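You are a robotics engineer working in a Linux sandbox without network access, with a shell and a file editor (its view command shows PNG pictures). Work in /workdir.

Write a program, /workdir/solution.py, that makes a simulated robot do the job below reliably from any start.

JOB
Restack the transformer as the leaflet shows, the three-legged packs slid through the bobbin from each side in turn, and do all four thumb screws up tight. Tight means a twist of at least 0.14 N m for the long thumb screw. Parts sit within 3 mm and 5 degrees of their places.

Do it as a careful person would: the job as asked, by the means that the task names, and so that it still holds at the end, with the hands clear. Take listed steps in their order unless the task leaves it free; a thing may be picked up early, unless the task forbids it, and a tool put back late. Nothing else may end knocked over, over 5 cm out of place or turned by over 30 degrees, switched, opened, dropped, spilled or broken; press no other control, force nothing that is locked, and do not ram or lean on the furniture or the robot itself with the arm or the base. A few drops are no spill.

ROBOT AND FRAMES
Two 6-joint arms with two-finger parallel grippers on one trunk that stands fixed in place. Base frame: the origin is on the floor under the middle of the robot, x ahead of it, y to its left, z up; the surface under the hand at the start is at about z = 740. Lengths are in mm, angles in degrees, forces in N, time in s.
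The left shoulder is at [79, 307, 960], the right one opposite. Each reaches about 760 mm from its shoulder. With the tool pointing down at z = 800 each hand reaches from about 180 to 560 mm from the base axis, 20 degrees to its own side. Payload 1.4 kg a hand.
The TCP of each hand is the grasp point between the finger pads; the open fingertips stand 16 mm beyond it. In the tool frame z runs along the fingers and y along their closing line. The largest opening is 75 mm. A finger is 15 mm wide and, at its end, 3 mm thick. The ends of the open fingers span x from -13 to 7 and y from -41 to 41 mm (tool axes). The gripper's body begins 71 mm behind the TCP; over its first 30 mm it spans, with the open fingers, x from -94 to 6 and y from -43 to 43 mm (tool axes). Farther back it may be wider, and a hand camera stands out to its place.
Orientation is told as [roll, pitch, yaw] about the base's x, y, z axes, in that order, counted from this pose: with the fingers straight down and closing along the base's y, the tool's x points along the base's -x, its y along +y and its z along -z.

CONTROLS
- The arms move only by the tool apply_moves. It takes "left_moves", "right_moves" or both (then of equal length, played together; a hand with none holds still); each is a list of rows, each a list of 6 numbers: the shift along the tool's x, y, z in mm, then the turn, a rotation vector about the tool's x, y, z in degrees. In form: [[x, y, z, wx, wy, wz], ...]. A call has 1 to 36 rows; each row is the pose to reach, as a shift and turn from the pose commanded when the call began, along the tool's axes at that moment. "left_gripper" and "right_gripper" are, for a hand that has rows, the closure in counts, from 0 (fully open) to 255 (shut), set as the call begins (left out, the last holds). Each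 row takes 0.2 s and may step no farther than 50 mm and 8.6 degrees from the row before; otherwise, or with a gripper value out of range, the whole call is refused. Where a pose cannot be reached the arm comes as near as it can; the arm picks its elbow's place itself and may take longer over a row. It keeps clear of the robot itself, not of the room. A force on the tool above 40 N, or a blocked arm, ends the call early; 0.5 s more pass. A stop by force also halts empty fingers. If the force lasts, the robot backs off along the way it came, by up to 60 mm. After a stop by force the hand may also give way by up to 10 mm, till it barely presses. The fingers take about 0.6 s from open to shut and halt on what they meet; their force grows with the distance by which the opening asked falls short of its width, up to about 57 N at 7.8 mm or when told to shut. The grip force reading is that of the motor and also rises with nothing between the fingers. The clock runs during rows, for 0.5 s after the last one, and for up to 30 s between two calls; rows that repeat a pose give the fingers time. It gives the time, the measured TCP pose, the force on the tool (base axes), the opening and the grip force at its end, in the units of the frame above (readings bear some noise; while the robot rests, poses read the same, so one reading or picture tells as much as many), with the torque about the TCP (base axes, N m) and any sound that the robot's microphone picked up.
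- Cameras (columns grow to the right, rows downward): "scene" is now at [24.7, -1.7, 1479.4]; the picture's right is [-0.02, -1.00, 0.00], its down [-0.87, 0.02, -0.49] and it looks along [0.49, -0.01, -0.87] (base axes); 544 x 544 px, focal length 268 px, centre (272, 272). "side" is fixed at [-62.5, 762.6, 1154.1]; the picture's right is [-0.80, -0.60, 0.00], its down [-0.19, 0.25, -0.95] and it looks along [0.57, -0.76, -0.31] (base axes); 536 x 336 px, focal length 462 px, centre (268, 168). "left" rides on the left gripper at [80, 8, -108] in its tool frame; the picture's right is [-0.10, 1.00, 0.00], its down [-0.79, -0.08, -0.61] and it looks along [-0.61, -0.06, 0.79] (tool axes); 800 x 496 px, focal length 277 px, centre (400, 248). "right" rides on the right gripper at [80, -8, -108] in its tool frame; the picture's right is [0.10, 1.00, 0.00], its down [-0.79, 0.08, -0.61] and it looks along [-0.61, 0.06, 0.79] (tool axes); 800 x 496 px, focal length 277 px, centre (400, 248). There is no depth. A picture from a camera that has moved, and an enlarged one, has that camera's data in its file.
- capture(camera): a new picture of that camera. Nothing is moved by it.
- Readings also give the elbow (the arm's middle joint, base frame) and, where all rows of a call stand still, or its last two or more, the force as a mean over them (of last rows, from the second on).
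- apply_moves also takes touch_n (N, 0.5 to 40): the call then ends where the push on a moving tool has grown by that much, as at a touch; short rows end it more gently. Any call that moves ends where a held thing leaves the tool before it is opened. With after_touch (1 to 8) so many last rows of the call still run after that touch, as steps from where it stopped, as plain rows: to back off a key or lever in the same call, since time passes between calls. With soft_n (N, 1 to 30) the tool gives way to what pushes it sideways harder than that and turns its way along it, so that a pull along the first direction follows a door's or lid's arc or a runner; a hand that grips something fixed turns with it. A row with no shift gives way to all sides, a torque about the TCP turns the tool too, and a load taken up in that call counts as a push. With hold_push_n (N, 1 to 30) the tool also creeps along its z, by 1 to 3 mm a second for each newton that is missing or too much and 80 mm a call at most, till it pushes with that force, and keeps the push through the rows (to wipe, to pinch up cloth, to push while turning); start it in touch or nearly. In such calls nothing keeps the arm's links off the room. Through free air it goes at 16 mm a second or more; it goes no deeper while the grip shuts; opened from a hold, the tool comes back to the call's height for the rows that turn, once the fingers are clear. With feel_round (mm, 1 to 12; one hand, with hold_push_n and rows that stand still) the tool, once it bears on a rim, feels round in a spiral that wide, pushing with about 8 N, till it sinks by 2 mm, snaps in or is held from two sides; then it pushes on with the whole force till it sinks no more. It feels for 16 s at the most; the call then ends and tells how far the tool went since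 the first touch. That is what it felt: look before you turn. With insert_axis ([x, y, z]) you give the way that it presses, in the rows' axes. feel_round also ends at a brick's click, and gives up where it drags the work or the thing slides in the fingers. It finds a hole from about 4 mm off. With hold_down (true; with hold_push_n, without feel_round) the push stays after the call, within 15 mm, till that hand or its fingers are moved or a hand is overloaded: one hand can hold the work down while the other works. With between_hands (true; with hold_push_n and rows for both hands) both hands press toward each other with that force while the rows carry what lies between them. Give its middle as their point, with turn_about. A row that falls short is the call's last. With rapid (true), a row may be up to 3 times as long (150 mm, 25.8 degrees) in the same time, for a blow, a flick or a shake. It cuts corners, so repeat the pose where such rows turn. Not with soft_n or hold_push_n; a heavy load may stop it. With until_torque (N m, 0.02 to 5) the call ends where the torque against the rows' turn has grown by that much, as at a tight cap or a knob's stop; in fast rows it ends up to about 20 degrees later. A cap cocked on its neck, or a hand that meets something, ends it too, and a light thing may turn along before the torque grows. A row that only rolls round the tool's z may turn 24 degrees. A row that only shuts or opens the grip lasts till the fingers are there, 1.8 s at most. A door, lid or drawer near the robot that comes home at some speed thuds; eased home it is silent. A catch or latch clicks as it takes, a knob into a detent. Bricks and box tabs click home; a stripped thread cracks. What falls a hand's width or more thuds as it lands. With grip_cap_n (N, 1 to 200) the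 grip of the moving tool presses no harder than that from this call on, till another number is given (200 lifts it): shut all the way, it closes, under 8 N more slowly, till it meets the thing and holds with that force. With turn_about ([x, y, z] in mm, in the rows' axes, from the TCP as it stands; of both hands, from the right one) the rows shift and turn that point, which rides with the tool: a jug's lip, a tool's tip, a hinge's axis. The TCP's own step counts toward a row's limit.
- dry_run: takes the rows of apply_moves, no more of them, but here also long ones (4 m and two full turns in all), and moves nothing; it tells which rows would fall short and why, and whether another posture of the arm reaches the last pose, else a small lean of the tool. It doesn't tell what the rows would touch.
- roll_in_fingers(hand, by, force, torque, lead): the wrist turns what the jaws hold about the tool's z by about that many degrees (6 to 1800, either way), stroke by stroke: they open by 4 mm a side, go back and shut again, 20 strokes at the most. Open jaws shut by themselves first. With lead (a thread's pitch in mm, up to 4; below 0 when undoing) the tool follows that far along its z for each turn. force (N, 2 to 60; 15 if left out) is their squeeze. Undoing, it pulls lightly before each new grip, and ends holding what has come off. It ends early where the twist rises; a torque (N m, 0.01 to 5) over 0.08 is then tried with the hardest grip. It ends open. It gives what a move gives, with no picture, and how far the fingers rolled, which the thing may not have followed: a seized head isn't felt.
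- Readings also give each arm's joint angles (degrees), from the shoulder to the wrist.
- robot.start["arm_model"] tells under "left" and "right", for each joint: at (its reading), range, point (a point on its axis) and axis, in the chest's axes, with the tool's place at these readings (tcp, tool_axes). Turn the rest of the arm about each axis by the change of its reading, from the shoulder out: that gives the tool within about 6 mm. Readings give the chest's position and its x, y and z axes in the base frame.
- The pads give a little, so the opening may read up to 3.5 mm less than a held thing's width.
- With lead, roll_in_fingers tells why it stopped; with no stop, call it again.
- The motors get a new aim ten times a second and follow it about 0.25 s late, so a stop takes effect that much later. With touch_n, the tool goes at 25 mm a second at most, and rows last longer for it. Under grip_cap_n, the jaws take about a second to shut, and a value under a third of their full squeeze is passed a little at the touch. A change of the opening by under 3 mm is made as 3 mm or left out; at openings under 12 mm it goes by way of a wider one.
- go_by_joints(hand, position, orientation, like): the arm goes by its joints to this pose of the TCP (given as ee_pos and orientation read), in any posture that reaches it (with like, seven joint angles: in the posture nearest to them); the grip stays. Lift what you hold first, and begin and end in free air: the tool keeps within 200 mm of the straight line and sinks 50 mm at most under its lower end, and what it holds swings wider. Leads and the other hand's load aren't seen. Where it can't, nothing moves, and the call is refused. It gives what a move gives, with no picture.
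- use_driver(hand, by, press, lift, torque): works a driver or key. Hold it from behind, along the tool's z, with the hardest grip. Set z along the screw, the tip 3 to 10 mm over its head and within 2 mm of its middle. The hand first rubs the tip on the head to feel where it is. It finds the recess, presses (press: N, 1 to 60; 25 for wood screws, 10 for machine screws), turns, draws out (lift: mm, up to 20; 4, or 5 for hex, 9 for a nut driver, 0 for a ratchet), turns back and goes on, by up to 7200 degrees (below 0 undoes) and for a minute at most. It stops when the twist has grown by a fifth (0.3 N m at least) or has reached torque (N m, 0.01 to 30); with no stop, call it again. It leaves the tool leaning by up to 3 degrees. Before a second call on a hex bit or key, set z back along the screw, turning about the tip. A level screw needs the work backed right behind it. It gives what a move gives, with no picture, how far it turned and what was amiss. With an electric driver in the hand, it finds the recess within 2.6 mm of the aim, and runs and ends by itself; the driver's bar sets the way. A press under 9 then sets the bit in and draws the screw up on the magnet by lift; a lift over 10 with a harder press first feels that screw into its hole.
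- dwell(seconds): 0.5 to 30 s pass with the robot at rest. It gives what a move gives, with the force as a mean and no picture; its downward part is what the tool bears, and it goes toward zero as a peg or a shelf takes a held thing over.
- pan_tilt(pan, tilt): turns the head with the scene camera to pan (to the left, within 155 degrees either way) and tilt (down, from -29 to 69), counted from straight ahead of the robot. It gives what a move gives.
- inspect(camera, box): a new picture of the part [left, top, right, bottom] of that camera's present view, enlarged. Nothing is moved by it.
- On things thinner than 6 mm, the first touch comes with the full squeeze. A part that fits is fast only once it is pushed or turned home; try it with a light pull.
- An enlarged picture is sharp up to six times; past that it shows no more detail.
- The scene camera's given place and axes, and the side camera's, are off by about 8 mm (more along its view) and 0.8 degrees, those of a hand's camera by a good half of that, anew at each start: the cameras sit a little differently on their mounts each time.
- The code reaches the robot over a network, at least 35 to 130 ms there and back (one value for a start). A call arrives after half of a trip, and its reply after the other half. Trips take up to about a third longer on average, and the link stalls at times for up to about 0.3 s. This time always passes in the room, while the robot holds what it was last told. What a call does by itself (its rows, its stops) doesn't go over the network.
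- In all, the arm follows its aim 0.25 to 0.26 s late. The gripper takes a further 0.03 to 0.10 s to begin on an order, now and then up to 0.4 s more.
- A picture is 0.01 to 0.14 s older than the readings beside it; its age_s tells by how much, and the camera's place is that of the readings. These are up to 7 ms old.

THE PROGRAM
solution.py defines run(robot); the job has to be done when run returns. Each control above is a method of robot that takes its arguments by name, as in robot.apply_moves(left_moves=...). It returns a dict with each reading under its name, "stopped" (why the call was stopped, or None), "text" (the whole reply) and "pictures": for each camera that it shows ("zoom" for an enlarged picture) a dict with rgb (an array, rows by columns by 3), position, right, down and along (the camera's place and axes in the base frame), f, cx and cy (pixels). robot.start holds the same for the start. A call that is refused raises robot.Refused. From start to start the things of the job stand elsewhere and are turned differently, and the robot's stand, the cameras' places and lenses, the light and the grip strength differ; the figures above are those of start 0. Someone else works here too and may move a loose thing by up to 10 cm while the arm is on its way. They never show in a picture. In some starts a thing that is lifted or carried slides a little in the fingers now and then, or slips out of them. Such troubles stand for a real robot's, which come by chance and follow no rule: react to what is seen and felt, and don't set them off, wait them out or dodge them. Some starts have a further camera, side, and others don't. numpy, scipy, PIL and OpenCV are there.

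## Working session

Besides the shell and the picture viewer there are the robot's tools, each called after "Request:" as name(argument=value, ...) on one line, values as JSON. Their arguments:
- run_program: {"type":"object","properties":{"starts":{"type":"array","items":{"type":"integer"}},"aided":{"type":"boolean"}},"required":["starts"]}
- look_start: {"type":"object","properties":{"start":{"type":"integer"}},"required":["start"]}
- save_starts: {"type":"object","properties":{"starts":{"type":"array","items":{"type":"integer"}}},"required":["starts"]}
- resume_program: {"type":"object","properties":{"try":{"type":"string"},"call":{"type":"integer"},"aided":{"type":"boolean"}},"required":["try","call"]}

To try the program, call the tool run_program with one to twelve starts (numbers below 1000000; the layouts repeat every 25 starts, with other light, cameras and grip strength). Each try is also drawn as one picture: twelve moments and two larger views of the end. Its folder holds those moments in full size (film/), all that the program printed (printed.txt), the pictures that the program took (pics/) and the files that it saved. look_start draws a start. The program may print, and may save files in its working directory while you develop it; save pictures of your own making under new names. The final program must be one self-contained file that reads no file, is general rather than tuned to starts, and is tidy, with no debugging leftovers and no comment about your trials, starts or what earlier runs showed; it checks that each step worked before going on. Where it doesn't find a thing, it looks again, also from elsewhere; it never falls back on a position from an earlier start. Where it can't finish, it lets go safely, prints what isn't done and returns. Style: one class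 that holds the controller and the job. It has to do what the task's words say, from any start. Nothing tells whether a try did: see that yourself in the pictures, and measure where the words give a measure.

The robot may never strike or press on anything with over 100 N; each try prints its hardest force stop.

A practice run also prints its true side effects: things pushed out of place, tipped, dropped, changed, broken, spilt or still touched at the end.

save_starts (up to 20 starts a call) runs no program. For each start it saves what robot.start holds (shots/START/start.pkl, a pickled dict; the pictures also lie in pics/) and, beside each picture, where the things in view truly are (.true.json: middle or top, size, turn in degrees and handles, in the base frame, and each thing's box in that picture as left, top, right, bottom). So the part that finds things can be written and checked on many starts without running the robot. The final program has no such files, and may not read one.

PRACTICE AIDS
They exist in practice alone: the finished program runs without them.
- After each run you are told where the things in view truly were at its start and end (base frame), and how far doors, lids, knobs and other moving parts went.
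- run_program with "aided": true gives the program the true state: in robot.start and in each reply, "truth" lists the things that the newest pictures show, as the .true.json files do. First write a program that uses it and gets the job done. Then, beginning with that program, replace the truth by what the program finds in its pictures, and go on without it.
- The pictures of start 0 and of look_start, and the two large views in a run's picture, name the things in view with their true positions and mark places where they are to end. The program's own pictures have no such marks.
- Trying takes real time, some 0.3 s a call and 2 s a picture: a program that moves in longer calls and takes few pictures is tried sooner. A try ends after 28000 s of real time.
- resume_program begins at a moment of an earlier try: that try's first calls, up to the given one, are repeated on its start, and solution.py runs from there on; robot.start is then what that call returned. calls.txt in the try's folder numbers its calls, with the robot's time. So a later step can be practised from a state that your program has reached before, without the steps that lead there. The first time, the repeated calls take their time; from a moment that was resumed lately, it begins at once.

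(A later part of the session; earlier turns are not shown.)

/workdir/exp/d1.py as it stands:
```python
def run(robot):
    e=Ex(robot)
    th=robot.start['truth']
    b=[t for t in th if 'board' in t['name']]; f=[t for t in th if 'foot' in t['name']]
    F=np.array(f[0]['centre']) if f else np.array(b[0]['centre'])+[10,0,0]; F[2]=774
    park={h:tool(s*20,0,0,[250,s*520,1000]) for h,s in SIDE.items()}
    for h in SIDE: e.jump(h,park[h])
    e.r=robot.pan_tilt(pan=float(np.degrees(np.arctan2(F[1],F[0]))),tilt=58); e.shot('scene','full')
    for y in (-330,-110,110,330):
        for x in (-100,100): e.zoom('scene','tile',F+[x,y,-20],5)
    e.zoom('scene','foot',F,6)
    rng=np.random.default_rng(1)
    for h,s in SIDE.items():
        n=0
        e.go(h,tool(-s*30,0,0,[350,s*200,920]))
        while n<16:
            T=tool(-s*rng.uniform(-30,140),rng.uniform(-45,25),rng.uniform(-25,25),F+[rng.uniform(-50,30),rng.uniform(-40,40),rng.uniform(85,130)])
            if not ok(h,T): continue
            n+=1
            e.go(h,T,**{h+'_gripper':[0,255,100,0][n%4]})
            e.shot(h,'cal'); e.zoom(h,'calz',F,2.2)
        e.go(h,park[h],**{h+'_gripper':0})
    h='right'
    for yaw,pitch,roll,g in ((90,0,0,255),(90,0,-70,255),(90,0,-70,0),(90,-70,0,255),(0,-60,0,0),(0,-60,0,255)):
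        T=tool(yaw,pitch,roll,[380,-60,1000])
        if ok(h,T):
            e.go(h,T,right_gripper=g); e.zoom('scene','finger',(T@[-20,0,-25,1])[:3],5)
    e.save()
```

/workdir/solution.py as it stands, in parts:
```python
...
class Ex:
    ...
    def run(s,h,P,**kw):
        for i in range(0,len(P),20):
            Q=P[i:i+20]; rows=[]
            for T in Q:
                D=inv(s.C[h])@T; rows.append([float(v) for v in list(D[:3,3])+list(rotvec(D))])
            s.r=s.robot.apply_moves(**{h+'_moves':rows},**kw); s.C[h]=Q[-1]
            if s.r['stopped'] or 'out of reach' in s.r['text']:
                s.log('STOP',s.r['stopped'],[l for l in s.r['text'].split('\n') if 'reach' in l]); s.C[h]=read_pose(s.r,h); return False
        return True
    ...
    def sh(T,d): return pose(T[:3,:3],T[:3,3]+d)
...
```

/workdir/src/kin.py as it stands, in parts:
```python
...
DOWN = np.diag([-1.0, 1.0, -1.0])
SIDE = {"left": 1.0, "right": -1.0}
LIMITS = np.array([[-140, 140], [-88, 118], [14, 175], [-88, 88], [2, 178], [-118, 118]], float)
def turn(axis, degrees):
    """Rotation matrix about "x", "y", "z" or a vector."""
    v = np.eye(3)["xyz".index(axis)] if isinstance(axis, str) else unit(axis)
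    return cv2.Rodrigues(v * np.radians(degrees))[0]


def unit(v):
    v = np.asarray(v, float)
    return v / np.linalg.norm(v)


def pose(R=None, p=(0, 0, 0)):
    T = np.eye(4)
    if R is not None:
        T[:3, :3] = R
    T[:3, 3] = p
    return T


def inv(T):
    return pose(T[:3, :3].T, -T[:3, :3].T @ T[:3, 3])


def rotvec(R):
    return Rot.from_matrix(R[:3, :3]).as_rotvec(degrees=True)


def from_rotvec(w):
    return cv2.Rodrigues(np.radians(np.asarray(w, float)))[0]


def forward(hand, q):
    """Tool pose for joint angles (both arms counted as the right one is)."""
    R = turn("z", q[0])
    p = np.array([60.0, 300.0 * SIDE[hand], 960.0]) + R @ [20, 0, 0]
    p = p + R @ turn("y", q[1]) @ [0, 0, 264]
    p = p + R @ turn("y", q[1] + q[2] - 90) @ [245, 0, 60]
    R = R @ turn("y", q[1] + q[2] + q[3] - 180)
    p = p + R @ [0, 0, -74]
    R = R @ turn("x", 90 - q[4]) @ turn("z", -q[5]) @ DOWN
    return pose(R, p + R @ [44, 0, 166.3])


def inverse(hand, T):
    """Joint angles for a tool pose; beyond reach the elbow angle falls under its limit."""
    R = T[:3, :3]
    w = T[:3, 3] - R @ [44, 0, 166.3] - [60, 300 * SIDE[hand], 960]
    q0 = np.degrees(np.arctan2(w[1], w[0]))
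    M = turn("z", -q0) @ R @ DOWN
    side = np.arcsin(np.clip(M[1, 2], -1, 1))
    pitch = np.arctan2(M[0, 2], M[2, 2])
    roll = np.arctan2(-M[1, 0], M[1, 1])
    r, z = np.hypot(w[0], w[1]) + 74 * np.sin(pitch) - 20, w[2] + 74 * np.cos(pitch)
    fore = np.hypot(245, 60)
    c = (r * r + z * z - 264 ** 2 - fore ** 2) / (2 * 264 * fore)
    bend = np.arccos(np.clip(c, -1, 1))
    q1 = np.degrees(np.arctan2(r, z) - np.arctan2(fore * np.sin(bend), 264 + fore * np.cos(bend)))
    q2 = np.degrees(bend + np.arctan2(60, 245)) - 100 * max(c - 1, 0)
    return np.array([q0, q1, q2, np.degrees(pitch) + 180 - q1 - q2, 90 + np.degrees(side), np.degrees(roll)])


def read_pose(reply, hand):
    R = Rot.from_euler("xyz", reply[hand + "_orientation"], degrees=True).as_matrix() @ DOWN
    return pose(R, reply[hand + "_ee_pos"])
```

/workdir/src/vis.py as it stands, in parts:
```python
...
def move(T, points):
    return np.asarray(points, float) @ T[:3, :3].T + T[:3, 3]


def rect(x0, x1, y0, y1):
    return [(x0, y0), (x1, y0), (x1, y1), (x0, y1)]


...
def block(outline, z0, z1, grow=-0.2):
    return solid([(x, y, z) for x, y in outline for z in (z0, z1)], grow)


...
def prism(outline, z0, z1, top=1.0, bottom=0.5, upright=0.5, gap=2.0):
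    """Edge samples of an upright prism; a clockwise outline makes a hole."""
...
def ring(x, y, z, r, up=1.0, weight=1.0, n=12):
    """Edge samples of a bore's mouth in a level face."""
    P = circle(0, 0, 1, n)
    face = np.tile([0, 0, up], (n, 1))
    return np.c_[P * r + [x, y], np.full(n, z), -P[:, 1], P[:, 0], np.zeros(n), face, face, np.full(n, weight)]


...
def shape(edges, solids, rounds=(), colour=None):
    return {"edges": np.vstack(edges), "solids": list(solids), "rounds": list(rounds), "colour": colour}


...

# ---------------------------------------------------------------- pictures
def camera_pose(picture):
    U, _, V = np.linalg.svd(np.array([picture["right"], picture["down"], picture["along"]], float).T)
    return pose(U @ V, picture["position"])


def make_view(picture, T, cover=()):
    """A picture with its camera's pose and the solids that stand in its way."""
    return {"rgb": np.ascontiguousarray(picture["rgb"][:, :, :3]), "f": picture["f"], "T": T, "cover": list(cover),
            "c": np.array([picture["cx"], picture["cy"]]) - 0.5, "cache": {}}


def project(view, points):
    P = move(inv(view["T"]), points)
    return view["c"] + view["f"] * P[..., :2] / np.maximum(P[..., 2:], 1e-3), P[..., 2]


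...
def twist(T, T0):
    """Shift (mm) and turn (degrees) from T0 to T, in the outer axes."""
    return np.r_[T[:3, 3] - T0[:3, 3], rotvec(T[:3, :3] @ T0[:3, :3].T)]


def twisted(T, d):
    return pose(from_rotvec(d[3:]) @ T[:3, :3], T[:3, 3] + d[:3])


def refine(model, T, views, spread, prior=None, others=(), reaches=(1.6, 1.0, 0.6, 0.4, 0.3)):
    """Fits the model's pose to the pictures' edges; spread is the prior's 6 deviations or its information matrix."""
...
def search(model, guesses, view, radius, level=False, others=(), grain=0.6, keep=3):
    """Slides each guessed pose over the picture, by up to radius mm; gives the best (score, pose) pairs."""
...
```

```bash
cd /workdir
python3 - <<'E'
import re
s=open('src/kin.py').read()
a=s.index('def forward'); b=s.index('def inverse')
s=s[:a]+'''def joint_turns(axis, degrees):
    c, s = np.cos(np.radians(degrees)), np.sin(np.radians(degrees))
    i, j = (axis + 1) % 3, (axis + 2) % 3
    R = np.zeros(np.shape(degrees) + (3, 3))
    R[..., axis, axis], R[..., i, i], R[..., j, j], R[..., j, i], R[..., i, j] = 1, c, c, s, -s
    return R


def forward(hand, q, links=False):
    """Tool poses for joint angles (both arms counted as the right one is), or the joints' places."""
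    q = np.moveaxis(np.asarray(q, float), -1, 0)
    R = joint_turns(2, q[0])
    shoulder = np.array([60.0, 300.0 * SIDE[hand], 960.0]) + R @ [20, 0, 0]
    elbow = shoulder + R @ joint_turns(1, q[1]) @ [0, 0, 264]
    forearm = elbow + R @ joint_turns(1, q[1] + q[2] - 90) @ [245, 0, 60]
    R = R @ joint_turns(1, q[1] + q[2] + q[3] - 180)
    wrist = forearm + R @ [0, 0, -74]
    if links:
        return np.array([shoulder, elbow, forearm, wrist])
    R = R @ joint_turns(0, 90 - q[4]) @ joint_turns(2, -q[5]) @ DOWN
    T = np.zeros(R.shape[:-2] + (4, 4))
    T[..., :3, :3], T[..., :3, 3], T[..., 3, 3] = R, wrist + R @ [44, 0, 166.3], 1
    return T


'''+s[b:]
s=s.replace('''    return Rot.from_matrix(R[:3, :3]).as_rotvec(degrees=True)''','''    return Rot.from_matrix(R[..., :3, :3]).as_rotvec(degrees=True)''')
s+='''

def tool(yaw, pitch=0.0, roll=0.0, p=(0, 0, 0)):
    """A tool pose; a pitch under zero leans the wrist toward the hand camera's side."""
    return pose(turn("z", yaw) @ turn("y", pitch) @ turn("x", roll) @ DOWN, p)


def shifted(T, d):
    return pose(T[:3, :3], T[:3, 3] + d)


def between(A, B, share):
    return pose(from_rotvec(share * rotvec(B[:3, :3] @ A[:3, :3].T)) @ A[:3, :3], A[:3, 3] + share * (B[:3, 3] - A[:3, 3]))
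'''
open('src/kin.py','w').write(s)
E
cat > src/parts.py <<'E'


# ---------------------------------------------------------------- the parts (mm; origin of the work: top middle of the brass frame)
BOARD_Z, TABLE_Z = -22.0, -34.0
HOLE_X, HOLE_Y = 27.5, 22.0


def foot_shape():
    edges = [prism(rect(-33, 33, -27.45, 27.45), -11.1, 0), prism(rect(-22.1, 22.1, -16.8, 16.8)[::-1], -11.1, 0, upright=0),
             prism(rect(-49.8, 49.8, -69.8, 69.8), -21.4, -11.2, 0.4, 0.2, 0, 4)]
    edges += [ring(sx * HOLE_X, sy * HOLE_Y, 0, 2.25) for sx in (1, -1) for sy in (1, -1)]
    walls = [rect(-33, -22.1, -27.45, 27.45), rect(22.1, 33, -27.45, 27.45), rect(-33, 33, 16.8, 27.45), rect(-33, 33, -27.45, -16.8)]
    return shape(edges, [block(w, -11.1, 0) for w in walls] + [block(rect(-49.8, 49.8, -69.8, 69.8), -22, -11.2)])


FOOT = foot_shape()
E
cat > src/job0.py <<'E'


class Restacker:
    """The controller of the two arms and the job of restacking the transformer."""

    def __init__(self, robot):
        self.robot, self.reply = robot, robot.start
        self.command = {h: read_pose(self.reply, h) for h in SIDE}
        self.in_step = {h: False for h in SIDE}
        self.mounts = {h: inv(self.command[h]) @ camera_pose(robot.start["pictures"][h]) for h in SIDE}
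        self.lenses = {h: {k: robot.start["pictures"][h][k] for k in ("f", "cx", "cy", "rgb")} for h in SIDE}
        self.foot_guess = pose(None, [460, 30, 774])
        self.errors = np.zeros(38)
        self.sightings = {h: [] for h in SIDE}
        self.finger_fits = {}
        self.fix = {h: np.eye(4) for h in SIDE}
        self.slack = {h: np.zeros(6) for h in SIDE}

    # ------------------------------------------------------------ where the hands truly are
    def own_errors(self, hand, errors=None):
        """Joint offsets (6), the camera mount's error (6) and the sag of the joints that bear weight (4)."""
        errors = self.errors if errors is None else errors
        return errors[6:22] if hand == "left" else errors[22:38]

    def foot_pose(self, errors=None):
        return twisted(self.foot_guess, (self.errors if errors is None else errors)[:6])

    def mount(self, hand, errors=None):
        return twisted(self.mounts[hand], self.own_errors(hand, errors)[6:12])

    def joint_errors(self, hand, q, errors=None):
        own, a = self.own_errors(hand, errors), np.radians(q)
        forearm, wrist = a[..., 1] + a[..., 2] - 0.24, a[..., 1] + a[..., 2] + a[..., 3]
        load = np.stack([np.sin(a[..., 1]) - 0.7, np.sin(forearm) - 0.9, np.sin(wrist), np.cos(a[..., 4])], -1)
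        offsets = np.zeros(np.shape(q)) + own[:6]
        offsets[..., 1:5] += own[12:16] * load
        return offsets

    def modelled(self, hand, q, errors=None):
        """The tool's pose in the work's frame at these joint readings."""
        return inv(self.foot_pose(errors)) @ forward(hand, q + self.joint_errors(hand, q, errors))

    def joints(self, hand):
        return inverse(hand, read_pose(self.reply, hand))

    def tool_pose(self, hand):
        return self.fix[hand] @ self.modelled(hand, self.joints(hand))

    def joints_for(self, hand, T):
        q = inverse(hand, self.foot_pose() @ T)
        return q - self.joint_errors(hand, q)

    def reserve(self, hand, T):
        """Degrees left to the nearest joint limit at this pose."""
        q = self.joints_for(hand, T)
        return float(min((q - LIMITS[:, 0]).min(), (LIMITS[:, 1] - q).min()))

    def calibrate(self):
        """Solves for the arms' and cameras' errors from all sightings of the foot and of the fingers."""
        def misses(errors):
            out = [errors / ERROR_SPREAD]
            for hand, seen in self.sightings.items():
                if seen:
                    T = self.modelled(hand, np.array([s["q"] for s in seen]), errors) @ self.mount(hand, errors)
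                    T = T @ np.array([s["foot"] for s in seen])
                    out.append(np.einsum("nij,nj->ni", np.array([s["weight"] for s in seen]), np.c_[T[:, :3, 3], rotvec(T)]).ravel())
                if hand in self.finger_fits:
                    tool_in_camera, weight = self.finger_fits[hand]
                    out.append(weight @ twist(self.mount(hand, errors) @ tool_in_camera, np.eye(4)))
            return np.concatenate(out)

        for step in range(4):
            r = misses(self.errors)
            J = np.array([misses(self.errors + 1e-3 * e) - r for e in np.eye(38)]).T / 1e-3
            w = np.ones(len(r)) if step == 0 else 1 / np.sqrt(1 + (r / 2) ** 2)
            w[:38] = 1
            self.errors = self.errors - np.linalg.solve(J.T @ (J * w[:, None]), J.T @ (w * r))
        self.fix = {h: np.eye(4) for h in SIDE}

    def play(self, hand):
        """Covariance of the foot's seen pose that the play of the joints causes."""
        q = self.joints(hand)
        T = self.modelled(hand, q + np.vstack([np.zeros(6), np.diag(JOINT_PLAY)]))
        T = T[1:] @ inv(T[0])
        J = np.c_[T[:, :3, 3], rotvec(T)]
        return J.T @ J + np.diag([0.15, 0.15, 0.15, 0.05, 0.05, 0.05]) ** 2

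    def add_sighting(self, hand, view, fit):
        spread = np.linalg.inv(fit["info"]) + self.play(hand)
        self.sightings[hand].append({"q": self.joints(hand), "foot": inv(view["T"]) @ fit["T"],
                                     "weight": np.linalg.cholesky(np.linalg.inv(spread)).T})
        self.calibrate()

    # ------------------------------------------------------------ motion
    def send(self, hand, commands, **options):
        """Plays commanded poses as rows; tells whether all of them were played."""
        for i in range(0, len(commands), 36):
            back = inv(self.command[hand])
            rows = [[float(v) for v in np.r_[(back @ T)[:3, 3], rotvec(back @ T)]] for T in commands[i:i + 36]]
            self.reply = self.robot.apply_moves(**{hand + "_moves": rows}, **options)
            self.command[hand] = commands[i:i + 36][-1]
            if self.reply["stopped"] or "out of reach" in self.reply["text"]:
                self.command[hand], self.in_step[hand] = read_pose(self.reply, hand), False
                self.slack[hand] = np.zeros(6)
                return False
        return True

    def aim(self, hand, T):
        """The command that brings the tool to a pose."""
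        return twisted(forward(hand, self.joints_for(hand, inv(self.fix[hand]) @ T)), self.slack[hand])

    def line_to(self, start, end, step, degrees=7.0):
        d = twist(end, start)
        n = int(max(np.linalg.norm(d[:3]) / step, np.linalg.norm(d[3:]) / degrees)) + 1
        return [between(start, end, k / n) for k in range(1, n + 1)]

    def glide(self, hand, *poses, step=20.0, rest=1, **options):
        """Moves the tool through the poses on straight lines."""
        commands = [self.command[hand]]
        for T in poses:
            commands += self.line_to(commands[-1], self.aim(hand, T), step)
        return self.send(hand, commands[1:] + commands[-1:] * rest, **options)

    def resume_step(self, hand):
        """Gives the arm an absolute command, so that the commanded pose is known again."""
        if not self.in_step[hand]:
            T = read_pose(self.reply, hand)
            try:
                self.reply = self.robot.go_by_joints(hand=hand, position=self.reply[hand + "_ee_pos"],
                                                     orientation=self.reply[hand + "_orientation"])
            except self.robot.Refused:
                return
            self.command[hand], self.in_step[hand] = T, True

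    def swing(self, hand, *joint_goals, **options):
        """Moves the joints evenly through the given readings."""
        commands, q = [], inverse(hand, self.command[hand])
        for goal in joint_goals:
            T = forward(hand, q + np.linspace(0, 1, 21)[:, None] * (goal - q))
            shift = np.linalg.norm(np.diff(T[:, :3, 3], axis=0), axis=1).max()
            angle = np.linalg.norm(rotvec(T[1:] @ np.linalg.inv(T[:-1])), axis=1).max()
            n = int(20 * max(shift / 46, angle / 8.2)) + 1
            commands += list(forward(hand, q + np.linspace(0, 1, n + 1)[1:, None] * (goal - q)))
            q = goal
        return self.send(hand, commands + commands[-1:], **options)

    def settle(self, hand, T, within=0.5, weights=(1, 1, 1), degrees=0.7, tries=10):
        """Nudges the command till the tool rests at the pose; tells whether it does."""
        for attempt in range(tries + 1):
            miss = twist(T, self.tool_pose(hand))
            if np.linalg.norm(miss[:3] * weights) < within and np.linalg.norm(miss[3:]) < degrees:
                return True
            if attempt < tries:
                miss = np.r_[self.foot_pose()[:3, :3] @ miss[:3], self.foot_pose()[:3, :3] @ miss[3:]]
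                self.slack[hand] = np.clip(self.slack[hand] + miss * np.repeat([0.6, 0.4], 3), -SLACK_LIMIT, SLACK_LIMIT)
                self.glide(hand, T, rest=0)
        return False

    def jaws(self, hand, opening, rows=3, **options):
        counts = int(round(np.clip(255 * (1 - opening / 75), 0, 255)))
        self.send(hand, [self.command[hand]] * rows, **{hand + "_gripper": counts}, **options)
        return self.reply[hand + "_opening"]

    # ------------------------------------------------------------ pictures
    def picture(self, camera, points=None, margin=8.0, zoom=5.0):
        """A view of the camera, enlarged to hold the points (and margin mm round them)."""
        lens = self.lenses[camera]
        T = self.scene_pose if camera == "scene" else self.tool_pose(camera) @ self.mount(camera)
        h, w = lens["rgb"].shape[:2]
        box = [0, 0, w, h]
        if points is not None:
            uv, depth = project(make_view(lens, T), points)
            pad = margin * lens["f"] / max(depth.mean(), 50)
            low, high = np.clip(uv.min(0) - pad, 0, [w, h]), np.clip(uv.max(0) + pad, 0, [w, h])
            size = np.array([w, h]) * np.clip(((high - low) / [w, h]).max(), 1 / zoom, 1)
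            corner = np.clip((low + high - size) / 2, 0, [w, h] - size)
            box = [int(v) for v in np.r_[corner, corner + size]]
        return make_view(self.robot.inspect(camera=camera, box=box)["pictures"]["zoom"], T, self.cover(camera))

    def cover(self, camera):
        return []
E
cat >> src/kin.py <<'E'


ERROR_SPREAD = np.r_[12, 12, 3, 0.1, 0.1, 0.7, np.tile(np.r_[0.8, 1.2, 1.2, 2.5, 2.5, 2.5, 4, 4, 6, 0.6, 0.6, 0.6, 0.6, 0.6, 0.6, 0.6], 2)]
JOINT_PLAY = np.array([0.13, 0.05, 0.05, 0.1, 0.12, 0.25])
SLACK_LIMIT = np.array([8, 8, 12, 2.5, 2.5, 2.5])
E
cat > src/devtail.py <<'E'


# ---- development only
import time, pickle
np.set_printoptions(precision=2, suppress=True, linewidth=200)
_LOG = open('log.txt', 'w')
_T0 = time.time()
def log(*a):
    print('[%4d]' % (time.time() - _T0), *a, file=_LOG, flush=True)
def keep(job, view, tag, **extra):
    job.kept = getattr(job, 'kept', 0) + 1
    d = {k: v for k, v in view.items() if k != 'cache'}
    d['rgb'] = cv2.imencode('.png', view['rgb'])[1]
    d.update(extra, tag=tag, tools={h: job.tool_pose(h) for h in SIDE}, mounts={h: job.mount(h) for h in SIDE},
             reply={k: v for k, v in job.reply.items() if k not in ('pictures', 'text', 'arm_model')})
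    with open('views.pkl', 'ab') as f:
        pickle.dump(d, f)
E
cat >> dev.py <<'E'
def views(run,tag=None):
    out=[]
    with open(f'/workdir/runs/{run}/views.pkl','rb') as f:
        while True:
            try: d=pickle.load(f)
            except EOFError: break
            d['n']=len(out); out.append(d)
    out=[d for d in out if tag is None or d['tag'].startswith(tag)]
    for d in out: d['rgb']=cv2.imdecode(d['rgb'],1); d['cache']={}
    return out
E
cat > exp/d3.py <<'E'
PLATE=np.array([(x,y,z) for x in(-50,50) for y in(-70,70) for z in(-20,0)],float)
def go(j,h,T,**kw):
    j.fix[h]=np.eye(4); j.slack[h]=np.zeros(6); j.resume_step(h); return j.swing(h,j.joints_for(h,T),**kw)
def sight(j,h,radius):
    v=j.picture(h,PLATE,radius)
    G=[twisted(np.eye(4),np.r_[-k*unit(v['T'][:3,3]),0,0,a]) for a in (-6,-3,0,3,6) for k in (-12,0,12)] if radius>10 else [np.eye(4)]
    f=max([refine(FOOT,T,[v],[20,20,20,5,5,5],np.eye(4),reaches=(3,2,1.5,1,.6,.4,.3)) for s,T in search(FOOT,G,v,radius,grain=1.0)],key=lambda f:f['match'])
    log(h,'sight',round(f['match'],2),twist(f['T'],np.eye(4))); keep(j,v,'cal',fit=f,hand=h)
    if f['match']>0.55: j.add_sighting(h,v,f)
def looker(j,h,X,el,az,dist,up=15):
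    # tool pose whose camera sees X from elevation/azimuth, 'up' degrees above the picture's middle
    R=tool(az,el-52-up)[:3,:3]; d=turn('z',az)@turn('y',el)@[1,0,0]
    return pose(R,np.array(X)-dist*d-R@j.mount(h)[:3,3])
def run(robot):
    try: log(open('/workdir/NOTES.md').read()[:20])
    except Exception as e: log('no workdir',e)
    j=Restacker(robot)
    th=robot.start['truth']
    b=[t for t in th if 'board' in t['name']]; f=[t for t in th if 'foot' in t['name']]
    F=np.array(f[0]['centre']) if f else np.array(b[0]['centre'])+[10,0,0]; F[2]=774
    j.foot_guess=pose(None,F)
    park={h:tool(s*20,0,0,np.array([250,s*520,1000])-F) for h,s in SIDE.items()}
    for h in SIDE: go(j,h,park[h])
    for h,s in SIDE.items():
        n=0
        for yaw,pitch,roll,p in ((-35,-15,0,(-30,20,120)),(-90,-20,0,(0,10,90)),(-130,0,-15,(-10,10,90)),(-60,-40,0,(0,0,80)),(-10,-35,20,(-10,0,90)),(40,-10,25,(-20,20,90)),(-50,5,0,(-40,30,90))):
            T=tool(s*yaw,pitch,s*roll,np.array(p)*[1,s,1])
            if j.reserve(h,T)<8: log('skip',j.joints_for(h,T)); continue
            go(j,h,T); sight(j,h,35 if n<2 else 10); n+=1
        log(j.errors)
        # own fingers over the bare board
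        T=tool(-s*30,-15,0,(-90,s*60,110)); go(j,h,T)
        for o in (75,55,35,15,0):
            j.jaws(h,o,5); keep(j,j.picture(h,move(j.tool_pose(h),[(0,-45,20),(0,45,20),(-30,-50,-50),(-30,50,-50)])),'own',hand=h)
        j.jaws(h,75)
        # parts
        for t in th:
            X=np.array(t['centre'])-F
            if X[1]*s<-30 or 'transformer' in t['name'] or ('pack' in t['name'] and X[0]>0): continue
            m=0
            for az,el in ((0,60),(-s*90,50),(s*60,45),(-s*45,28),(-s*130,70),(s*30,80)):
                T=looker(j,h,X,el,az,190,20)
                if j.reserve(h,T)<6 or T[2,3]<35 or m>=(2 if 'screw' in t['name'] else 4): continue
                go(j,h,shifted(j.tool_pose(h),[0,0,max(0,70-j.tool_pose(h)[2,3])])); go(j,h,T); m+=1
                keep(j,j.picture(h,X[None],42),'part '+t['name'],hand=h,truth=t,X=X)
        go(j,h,shifted(j.tool_pose(h),[0,0,60])); go(j,h,park[h])
    # the left fingers, seen by the right camera
    X=np.array([380,0,900])-F
    go(j,'right',looker(j,'right',X+[0,0,15],25,90,240,22))
    for yaw,pitch,roll,o in ((0,0,0,75),(0,0,25,75),(-45,0,0,75),(-90,-10,0,75),(-90,-10,0,0),(-90,-10,0,18),(-130,0,0,75)):
        T=tool(yaw,pitch,roll,X)
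        if j.reserve('left',T)<4: log('skip',j.joints_for('left',T)); continue
        go(j,'left',T); j.jaws('left',o,4)
        keep(j,j.picture('right',move(j.tool_pose('left'),[(10,-45,18),(10,45,18),(-60,45,-75),(-60,-45,-75)]),5),'finger')
E
cat src/kin.py src/vis.py src/parts.py src/job0.py src/devtail.py exp/d3.py > solution.py; python3 -c "import solution"; rm -f log.txt
```

```text
(no output)
```

Request:
run_program(starts=[4,8], aided=true)

```text
start 4: the program ran to its end; ended at 257 s after 190 calls; force stops 1, the hardest at 43 N; side effects: none; picture: runs/007_start4/film.png
truly, at the start (base frame, mm): wound bobbin middle [310.0, 20.0, 779.0], turned -50.0 degrees; straight core pack middle [315.0, 285.0, 763.0], turned -90.0 degrees; three-legged core pack middle [315.0, -135.0, 763.0], turned -90.0 degrees; straight core pack middle [315.0, -225.0, 763.0], turned -90.0 degrees; three-legged core pack middle [315.0, 196.0, 763.0], turned 90.0 degrees; straight core pack middle [420.0, 285.0, 763.0], turned -90.0 degrees; three-legged core pack middle [420.0, -135.0, 763.0], turned -90.0 degrees; straight core pack middle [420.0, -225.0, 763.0], turned -90.0 degrees; three-legged core pack middle [420.0, 196.0, 763.0], turned 90.0 degrees; clamp bracket middle [354.0, -379.0, 755.0], turned 156.0 degrees; clamp bracket middle [292.0, 403.0, 759.0], turned -78.0 degrees; long thumb screw middle [378.0, -262.0, 758.0], turned 7.0 degrees; long thumb screw middle [266.0, -286.0, 758.0], turned -179.0 degrees; long thumb screw middle [574.0, 40.0, 746.0], turned -11.0 degrees; long thumb screw middle [332.0, -257.0, 758.0], turned 119.0 degrees; transformer foot middle [410.0, 30.0, 763.0], turned -90.0 degrees
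truly, at the end (base frame, mm): wound bobbin middle [310.0, 20.0, 779.0], turned -50.0 degrees; straight core pack middle [315.0, 285.0, 763.0], turned -90.0 degrees; three-legged core pack middle [315.0, -135.0, 763.0], turned -90.0 degrees; straight core pack middle [315.0, -225.0, 763.0], turned -90.0 degrees; three-legged core pack middle [315.0, 196.0, 763.0], turned 90.0 degrees; straight core pack middle [420.0, 285.0, 763.0], turned -90.0 degrees; three-legged core pack middle [420.0, -135.0, 763.0], turned -90.0 degrees; straight core pack middle [420.0, -225.0, 763.0], turned -90.0 degrees; three-legged core pack middle [420.0, 196.0, 763.0], turned 90.0 degrees; clamp bracket middle [354.0, -379.0, 755.0], turned 156.0 degrees; clamp bracket middle [292.0, 403.0, 759.0], turned -78.0 degrees; long thumb screw middle [378.0, -262.0, 758.0], turned 7.0 degrees; long thumb screw middle [266.0, -286.0, 758.0], turned -179.0 degrees; long thumb screw middle [574.0, 40.0, 746.0], turned -11.0 degrees; long thumb screw middle [332.0, -257.0, 758.0], turned 119.0 degrees; transformer foot middle [410.0, 30.0, 763.0], turned -90.0 degrees

start 8: the program ran to its end; ended at 251 s after 175 calls; force stops 0; side effects: none; picture: runs/007_start8/film.png
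truly, at the start (base frame, mm): wound bobbin middle [492.0, 157.0, 779.0], turned -8.0 degrees; straight core pack middle [315.0, 285.0, 763.0], turned -90.0 degrees; three-legged core pack middle [315.0, -135.0, 763.0], turned -90.0 degrees; straight core pack middle [315.0, -225.0, 763.0], turned -90.0 degrees; three-legged core pack middle [315.0, 195.0, 763.0], turned 90.0 degrees; straight core pack middle [420.0, 285.0, 763.0], turned -90.0 degrees; three-legged core pack middle [420.0, -135.0, 763.0], turned -90.0 degrees; straight core pack middle [420.0, -225.0, 763.0], turned -90.0 degrees; three-legged core pack middle [420.0, 195.0, 763.0], turned 90.0 degrees; clamp bracket middle [455.0, -380.0, 747.0], turned 81.0 degrees; clamp bracket middle [388.0, 393.0, 759.0], turned 154.0 degrees; long thumb screw middle [543.0, 26.0, 763.0], turned -36.0 degrees; long thumb screw middle [556.0, -268.0, 754.0], turned -114.0 degrees; long thumb screw middle [494.0, -170.0, 758.0], turned 140.0 degrees; transformer parts board middle [400.0, 30.0, 766.0], turned -90.0 degrees; transformer foot middle [410.0, 30.0, 763.0], turned -90.0 degrees
truly, at the end (base frame, mm): wound bobbin middle [489.0, 21.0, 779.0], turned -32.0 degrees; straight core pack middle [315.0, 285.0, 763.0], turned -90.0 degrees; three-legged core pack middle [315.0, -136.0, 763.0], turned -90.0 degrees; straight core pack middle [315.0, -225.0, 763.0], turned -90.0 degrees; three-legged core pack middle [315.0, 195.0, 763.0], turned 90.0 degrees; straight core pack middle [420.0, 285.0, 763.0], turned -90.0 degrees; three-legged core pack middle [420.0, -136.0, 763.0], turned -90.0 degrees; straight core pack middle [420.0, -225.0, 763.0], turned -90.0 degrees; three-legged core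 pack middle [420.0, 195.0, 763.0], turned 90.0 degrees; clamp bracket middle [455.0, -380.0, 747.0], turned 81.0 degrees; clamp bracket middle [388.0, 393.0, 759.0], turned 154.0 degrees; long thumb screw middle [543.0, 26.0, 763.0], turned -36.0 degrees; long thumb screw middle [556.0, -268.0, 754.0], turned -114.0 degrees; long thumb screw middle [494.0, -170.0, 758.0], turned 140.0 degrees; transformer foot middle [410.0, 30.0, 763.0], turned -90.0 degrees; transformer parts board middle [400.0, 30.0, 766.0], turned -90.0 degrees
```

```bash
cd /workdir; cat runs/007_start4/log.txt; grep -v sight runs/007_start8/log.txt
```

```text
[   0] # NOTES (deadline 06
[  17] left sight 0.72 [-3.18 -3.92 -6.5   0.4   0.95 -2.21]
[  23] left sight 0.77 [-2.54  3.77  0.58  0.39  0.31 -0.22]
[  23] skip [-42.87  57.82  47.97  90.25  90.94  89.12]
[  28] left sight 0.68 [ 2.27 -2.75  0.41  0.03 -0.16  0.27]
[  35] left sight 0.72 [-1.16 -2.55  1.47  0.07  0.13 -0.05]
[  35] skip [-36.9   75.79  13.14 115.16  75.96 -80.22]
[  40] left sight 0.72 [-1.46  1.39 -0.4   0.01  0.21 -0.26]
[  40] [ 4.   -2.03  0.8  -0.05  0.05 -0.02 -0.01 -0.33  0.61 -1.49 -0.32 -1.84 -0.54  4.06 -5.34 -0.39 -0.15 -0.3   0.15 -0.06  0.53  0.03  0.    0.    0.    0.    0.    0.    0.    0.    0.    0.    0.
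  0.    0.    0.    0.    0.  ]
[ 211] right sight 0.7 [ -4.91 -11.05  -6.74  -1.95   2.6   -0.72]
[ 216] right sight 0.7 [ 0.04 -1.69  1.   -0.74  0.44  0.2 ]
[ 216] skip [ 46.99  75.73  -2.88 125.06  88.65 -82.63]
[ 220] right sight 0.65 [ 0.89  2.48 -0.51  0.08  0.22 -0.29]
[ 226] right sight 0.72 [-1.43  3.17  1.51 -0.12  0.24  0.25]
[ 226] skip [ 41.45  76.93 -21.23 151.21 103.07  86.98]
[ 226] skip [43.84 62.27 37.47 88.38 90.95 -5.5 ]
[ 226] [ 8.94  3.48  0.36 -0.    0.09  0.68  0.92 -0.17  0.43 -1.49 -0.39 -1.63 -0.63  4.24 -5.28 -0.25 -0.14 -0.3   0.07 -0.08  0.57  0.01  0.47 -0.33  0.59 -3.43 -0.46 -0.86  1.56  0.29 -1.84  0.39 -0.33
 -0.07  0.57 -0.05  0.08 -0.18]
[ 463] skip [-45.3   73.14 -14.97 141.52  73.08 -46.23]
[ 463] skip [-43.12  55.6   40.85  84.83  90.45   3.75]
[   0] # NOTES (deadline 06
[  23] skip [-41.63  59.42  44.81  93.6   92.07  88.46]
[  35] skip [-35.8   76.34  10.63 118.83  77.06 -80.91]
[  40] [10.3   1.53  0.93 -0.03  0.04  0.07 -0.34 -0.84  0.87 -3.07 -1.66 -0.48 -2.59 -3.67  0.5   0.49 -0.05  0.14  0.04 -0.11  0.35  0.03  0.    0.    0.    0.    0.    0.    0.    0.    0.    0.    0.
  0.    0.    0.    0.    0.  ]
[ 242] skip [ 46.83  75.    -1.48 123.82  88.41 -78.83]
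[ 254] skip [ 41.35  76.87 -18.82 148.48 102.8   90.76]
[ 254] skip [43.79 60.95 40.22 86.5  90.82 -1.64]
[ 254] [ 8.81 -0.15  0.36  0.01  0.06 -0.19 -0.63 -0.79  0.9  -3.11 -1.66 -0.5  -2.54 -3.71  0.58  0.47 -0.05  0.14  0.04 -0.11  0.35  0.04  0.22 -0.26  0.34 -2.77 -0.37 -4.14 -3.86  2.11  1.67 -0.25  0.01
 -0.33  0.29 -0.15  0.03 -0.1 ]
[ 451] skip [-44.19  73.81 -16.46 143.91  74.18 -46.93]
[ 451] skip [-41.99  56.98  39.    87.08  91.69   3.08]
```

```bash
cd /workdir && ls && wc -l src/*.py exp/*.py && cat src/kin.py
```

```text
dev.py
exp
mont.py
pics
runs
shots
solution.py
src
start0
t1.py
t2.py
t3.py
t4.py
tmp
tr.py
   17 src/devtail.py
  181 src/job0.py
  105 src/kin.py
   16 src/parts.py
  277 src/vis.py
   54 exp/base.py
   28 exp/d1.py
   33 exp/d2.py
   54 exp/d3.py
   45 exp/fric.py
  810 total
import numpy as np
import cv2
from scipy.spatial import ConvexHull
from scipy.spatial.transform import Rotation as Rot

DOWN = np.diag([-1.0, 1.0, -1.0])
SIDE = {"left": 1.0, "right": -1.0}
LIMITS = np.array([[-140, 140], [-88, 118], [14, 175], [-88, 88], [2, 178], [-118, 118]], float)


def turn(axis, degrees):
    """Rotation matrix about "x", "y", "z" or a vector."""
    v = np.eye(3)["xyz".index(axis)] if isinstance(axis, str) else unit(axis)
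    return cv2.Rodrigues(v * np.radians(degrees))[0]


def unit(v):
    v = np.asarray(v, float)
    return v / np.linalg.norm(v)


def pose(R=None, p=(0, 0, 0)):
    T = np.eye(4)
    if R is not None:
        T[:3, :3] = R
    T[:3, 3] = p
    return T


def inv(T):
    return pose(T[:3, :3].T, -T[:3, :3].T @ T[:3, 3])


def rotvec(R):
    return Rot.from_matrix(R[..., :3, :3]).as_rotvec(degrees=True)


def from_rotvec(w):
    return cv2.Rodrigues(np.radians(np.asarray(w, float)))[0]


def joint_turns(axis, degrees):
    c, s = np.cos(np.radians(degrees)), np.sin(np.radians(degrees))
    i, j = (axis + 1) % 3, (axis + 2) % 3
    R = np.zeros(np.shape(degrees) + (3, 3))
    R[..., axis, axis], R[..., i, i], R[..., j, j], R[..., j, i], R[..., i, j] = 1, c, c, s, -s
    return R


def forward(hand, q, links=False):
    """Tool poses for joint angles (both arms counted as the right one is), or the joints' places."""
    q = np.moveaxis(np.asarray(q, float), -1, 0)
    R = joint_turns(2, q[0])
    shoulder = np.array([60.0, 300.0 * SIDE[hand], 960.0]) + R @ [20, 0, 0]
    elbow = shoulder + R @ joint_turns(1, q[1]) @ [0, 0, 264]
    forearm = elbow + R @ joint_turns(1, q[1] + q[2] - 90) @ [245, 0, 60]
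    R = R @ joint_turns(1, q[1] + q[2] + q[3] - 180)
    wrist = forearm + R @ [0, 0, -74]
    if links:
        return np.array([shoulder, elbow, forearm, wrist])
    R = R @ joint_turns(0, 90 - q[4]) @ joint_turns(2, -q[5]) @ DOWN
    T = np.zeros(R.shape[:-2] + (4, 4))
    T[..., :3, :3], T[..., :3, 3], T[..., 3, 3] = R, wrist + R @ [44, 0, 166.3], 1
    return T


def inverse(hand, T):
    """Joint angles for a tool pose; beyond reach the elbow angle falls under its limit."""
    R = T[:3, :3]
    w = T[:3, 3] - R @ [44, 0, 166.3] - [60, 300 * SIDE[hand], 960]
    q0 = np.degrees(np.arctan2(w[1], w[0]))
    M = turn("z", -q0) @ R @ DOWN
    side = np.arcsin(np.clip(M[1, 2], -1, 1))
    pitch = np.arctan2(M[0, 2], M[2, 2])
    roll = np.arctan2(-M[1, 0], M[1, 1])
    r, z = np.hypot(w[0], w[1]) + 74 * np.sin(pitch) - 20, w[2] + 74 * np.cos(pitch)
    fore = np.hypot(245, 60)
    c = (r * r + z * z - 264 ** 2 - fore ** 2) / (2 * 264 * fore)
    bend = np.arccos(np.clip(c, -1, 1))
    q1 = np.degrees(np.arctan2(r, z) - np.arctan2(fore * np.sin(bend), 264 + fore * np.cos(bend)))
    q2 = np.degrees(bend + np.arctan2(60, 245)) - 100 * max(c - 1, 0)
    return np.array([q0, q1, q2, np.degrees(pitch) + 180 - q1 - q2, 90 + np.degrees(side), np.degrees(roll)])


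def read_pose(reply, hand):
    R = Rot.from_euler("xyz", reply[hand + "_orientation"], degrees=True).as_matrix() @ DOWN
    return pose(R, reply[hand + "_ee_pos"])


def tool(yaw, pitch=0.0, roll=0.0, p=(0, 0, 0)):
    """A tool pose; a pitch under zero leans the wrist toward the hand camera's side."""
    return pose(turn("z", yaw) @ turn("y", pitch) @ turn("x", roll) @ DOWN, p)


def shifted(T, d):
    return pose(T[:3, :3], T[:3, 3] + d)


def between(A, B, share):
    return pose(from_rotvec(share * rotvec(B[:3, :3] @ A[:3, :3].T)) @ A[:3, :3], A[:3, 3] + share * (B[:3, 3] - A[:3, 3]))


ERROR_SPREAD = np.r_[12, 12, 3, 0.1, 0.1, 0.7, np.tile(np.r_[0.8, 1.2, 1.2, 2.5, 2.5, 2.5, 4, 4, 6, 0.6, 0.6, 0.6, 0.6, 0.6, 0.6, 0.6], 2)]
JOINT_PLAY = np.array([0.13, 0.05, 0.05, 0.1, 0.12, 0.25])
SLACK_LIMIT = np.array([8, 8, 12, 2.5, 2.5, 2.5])
```

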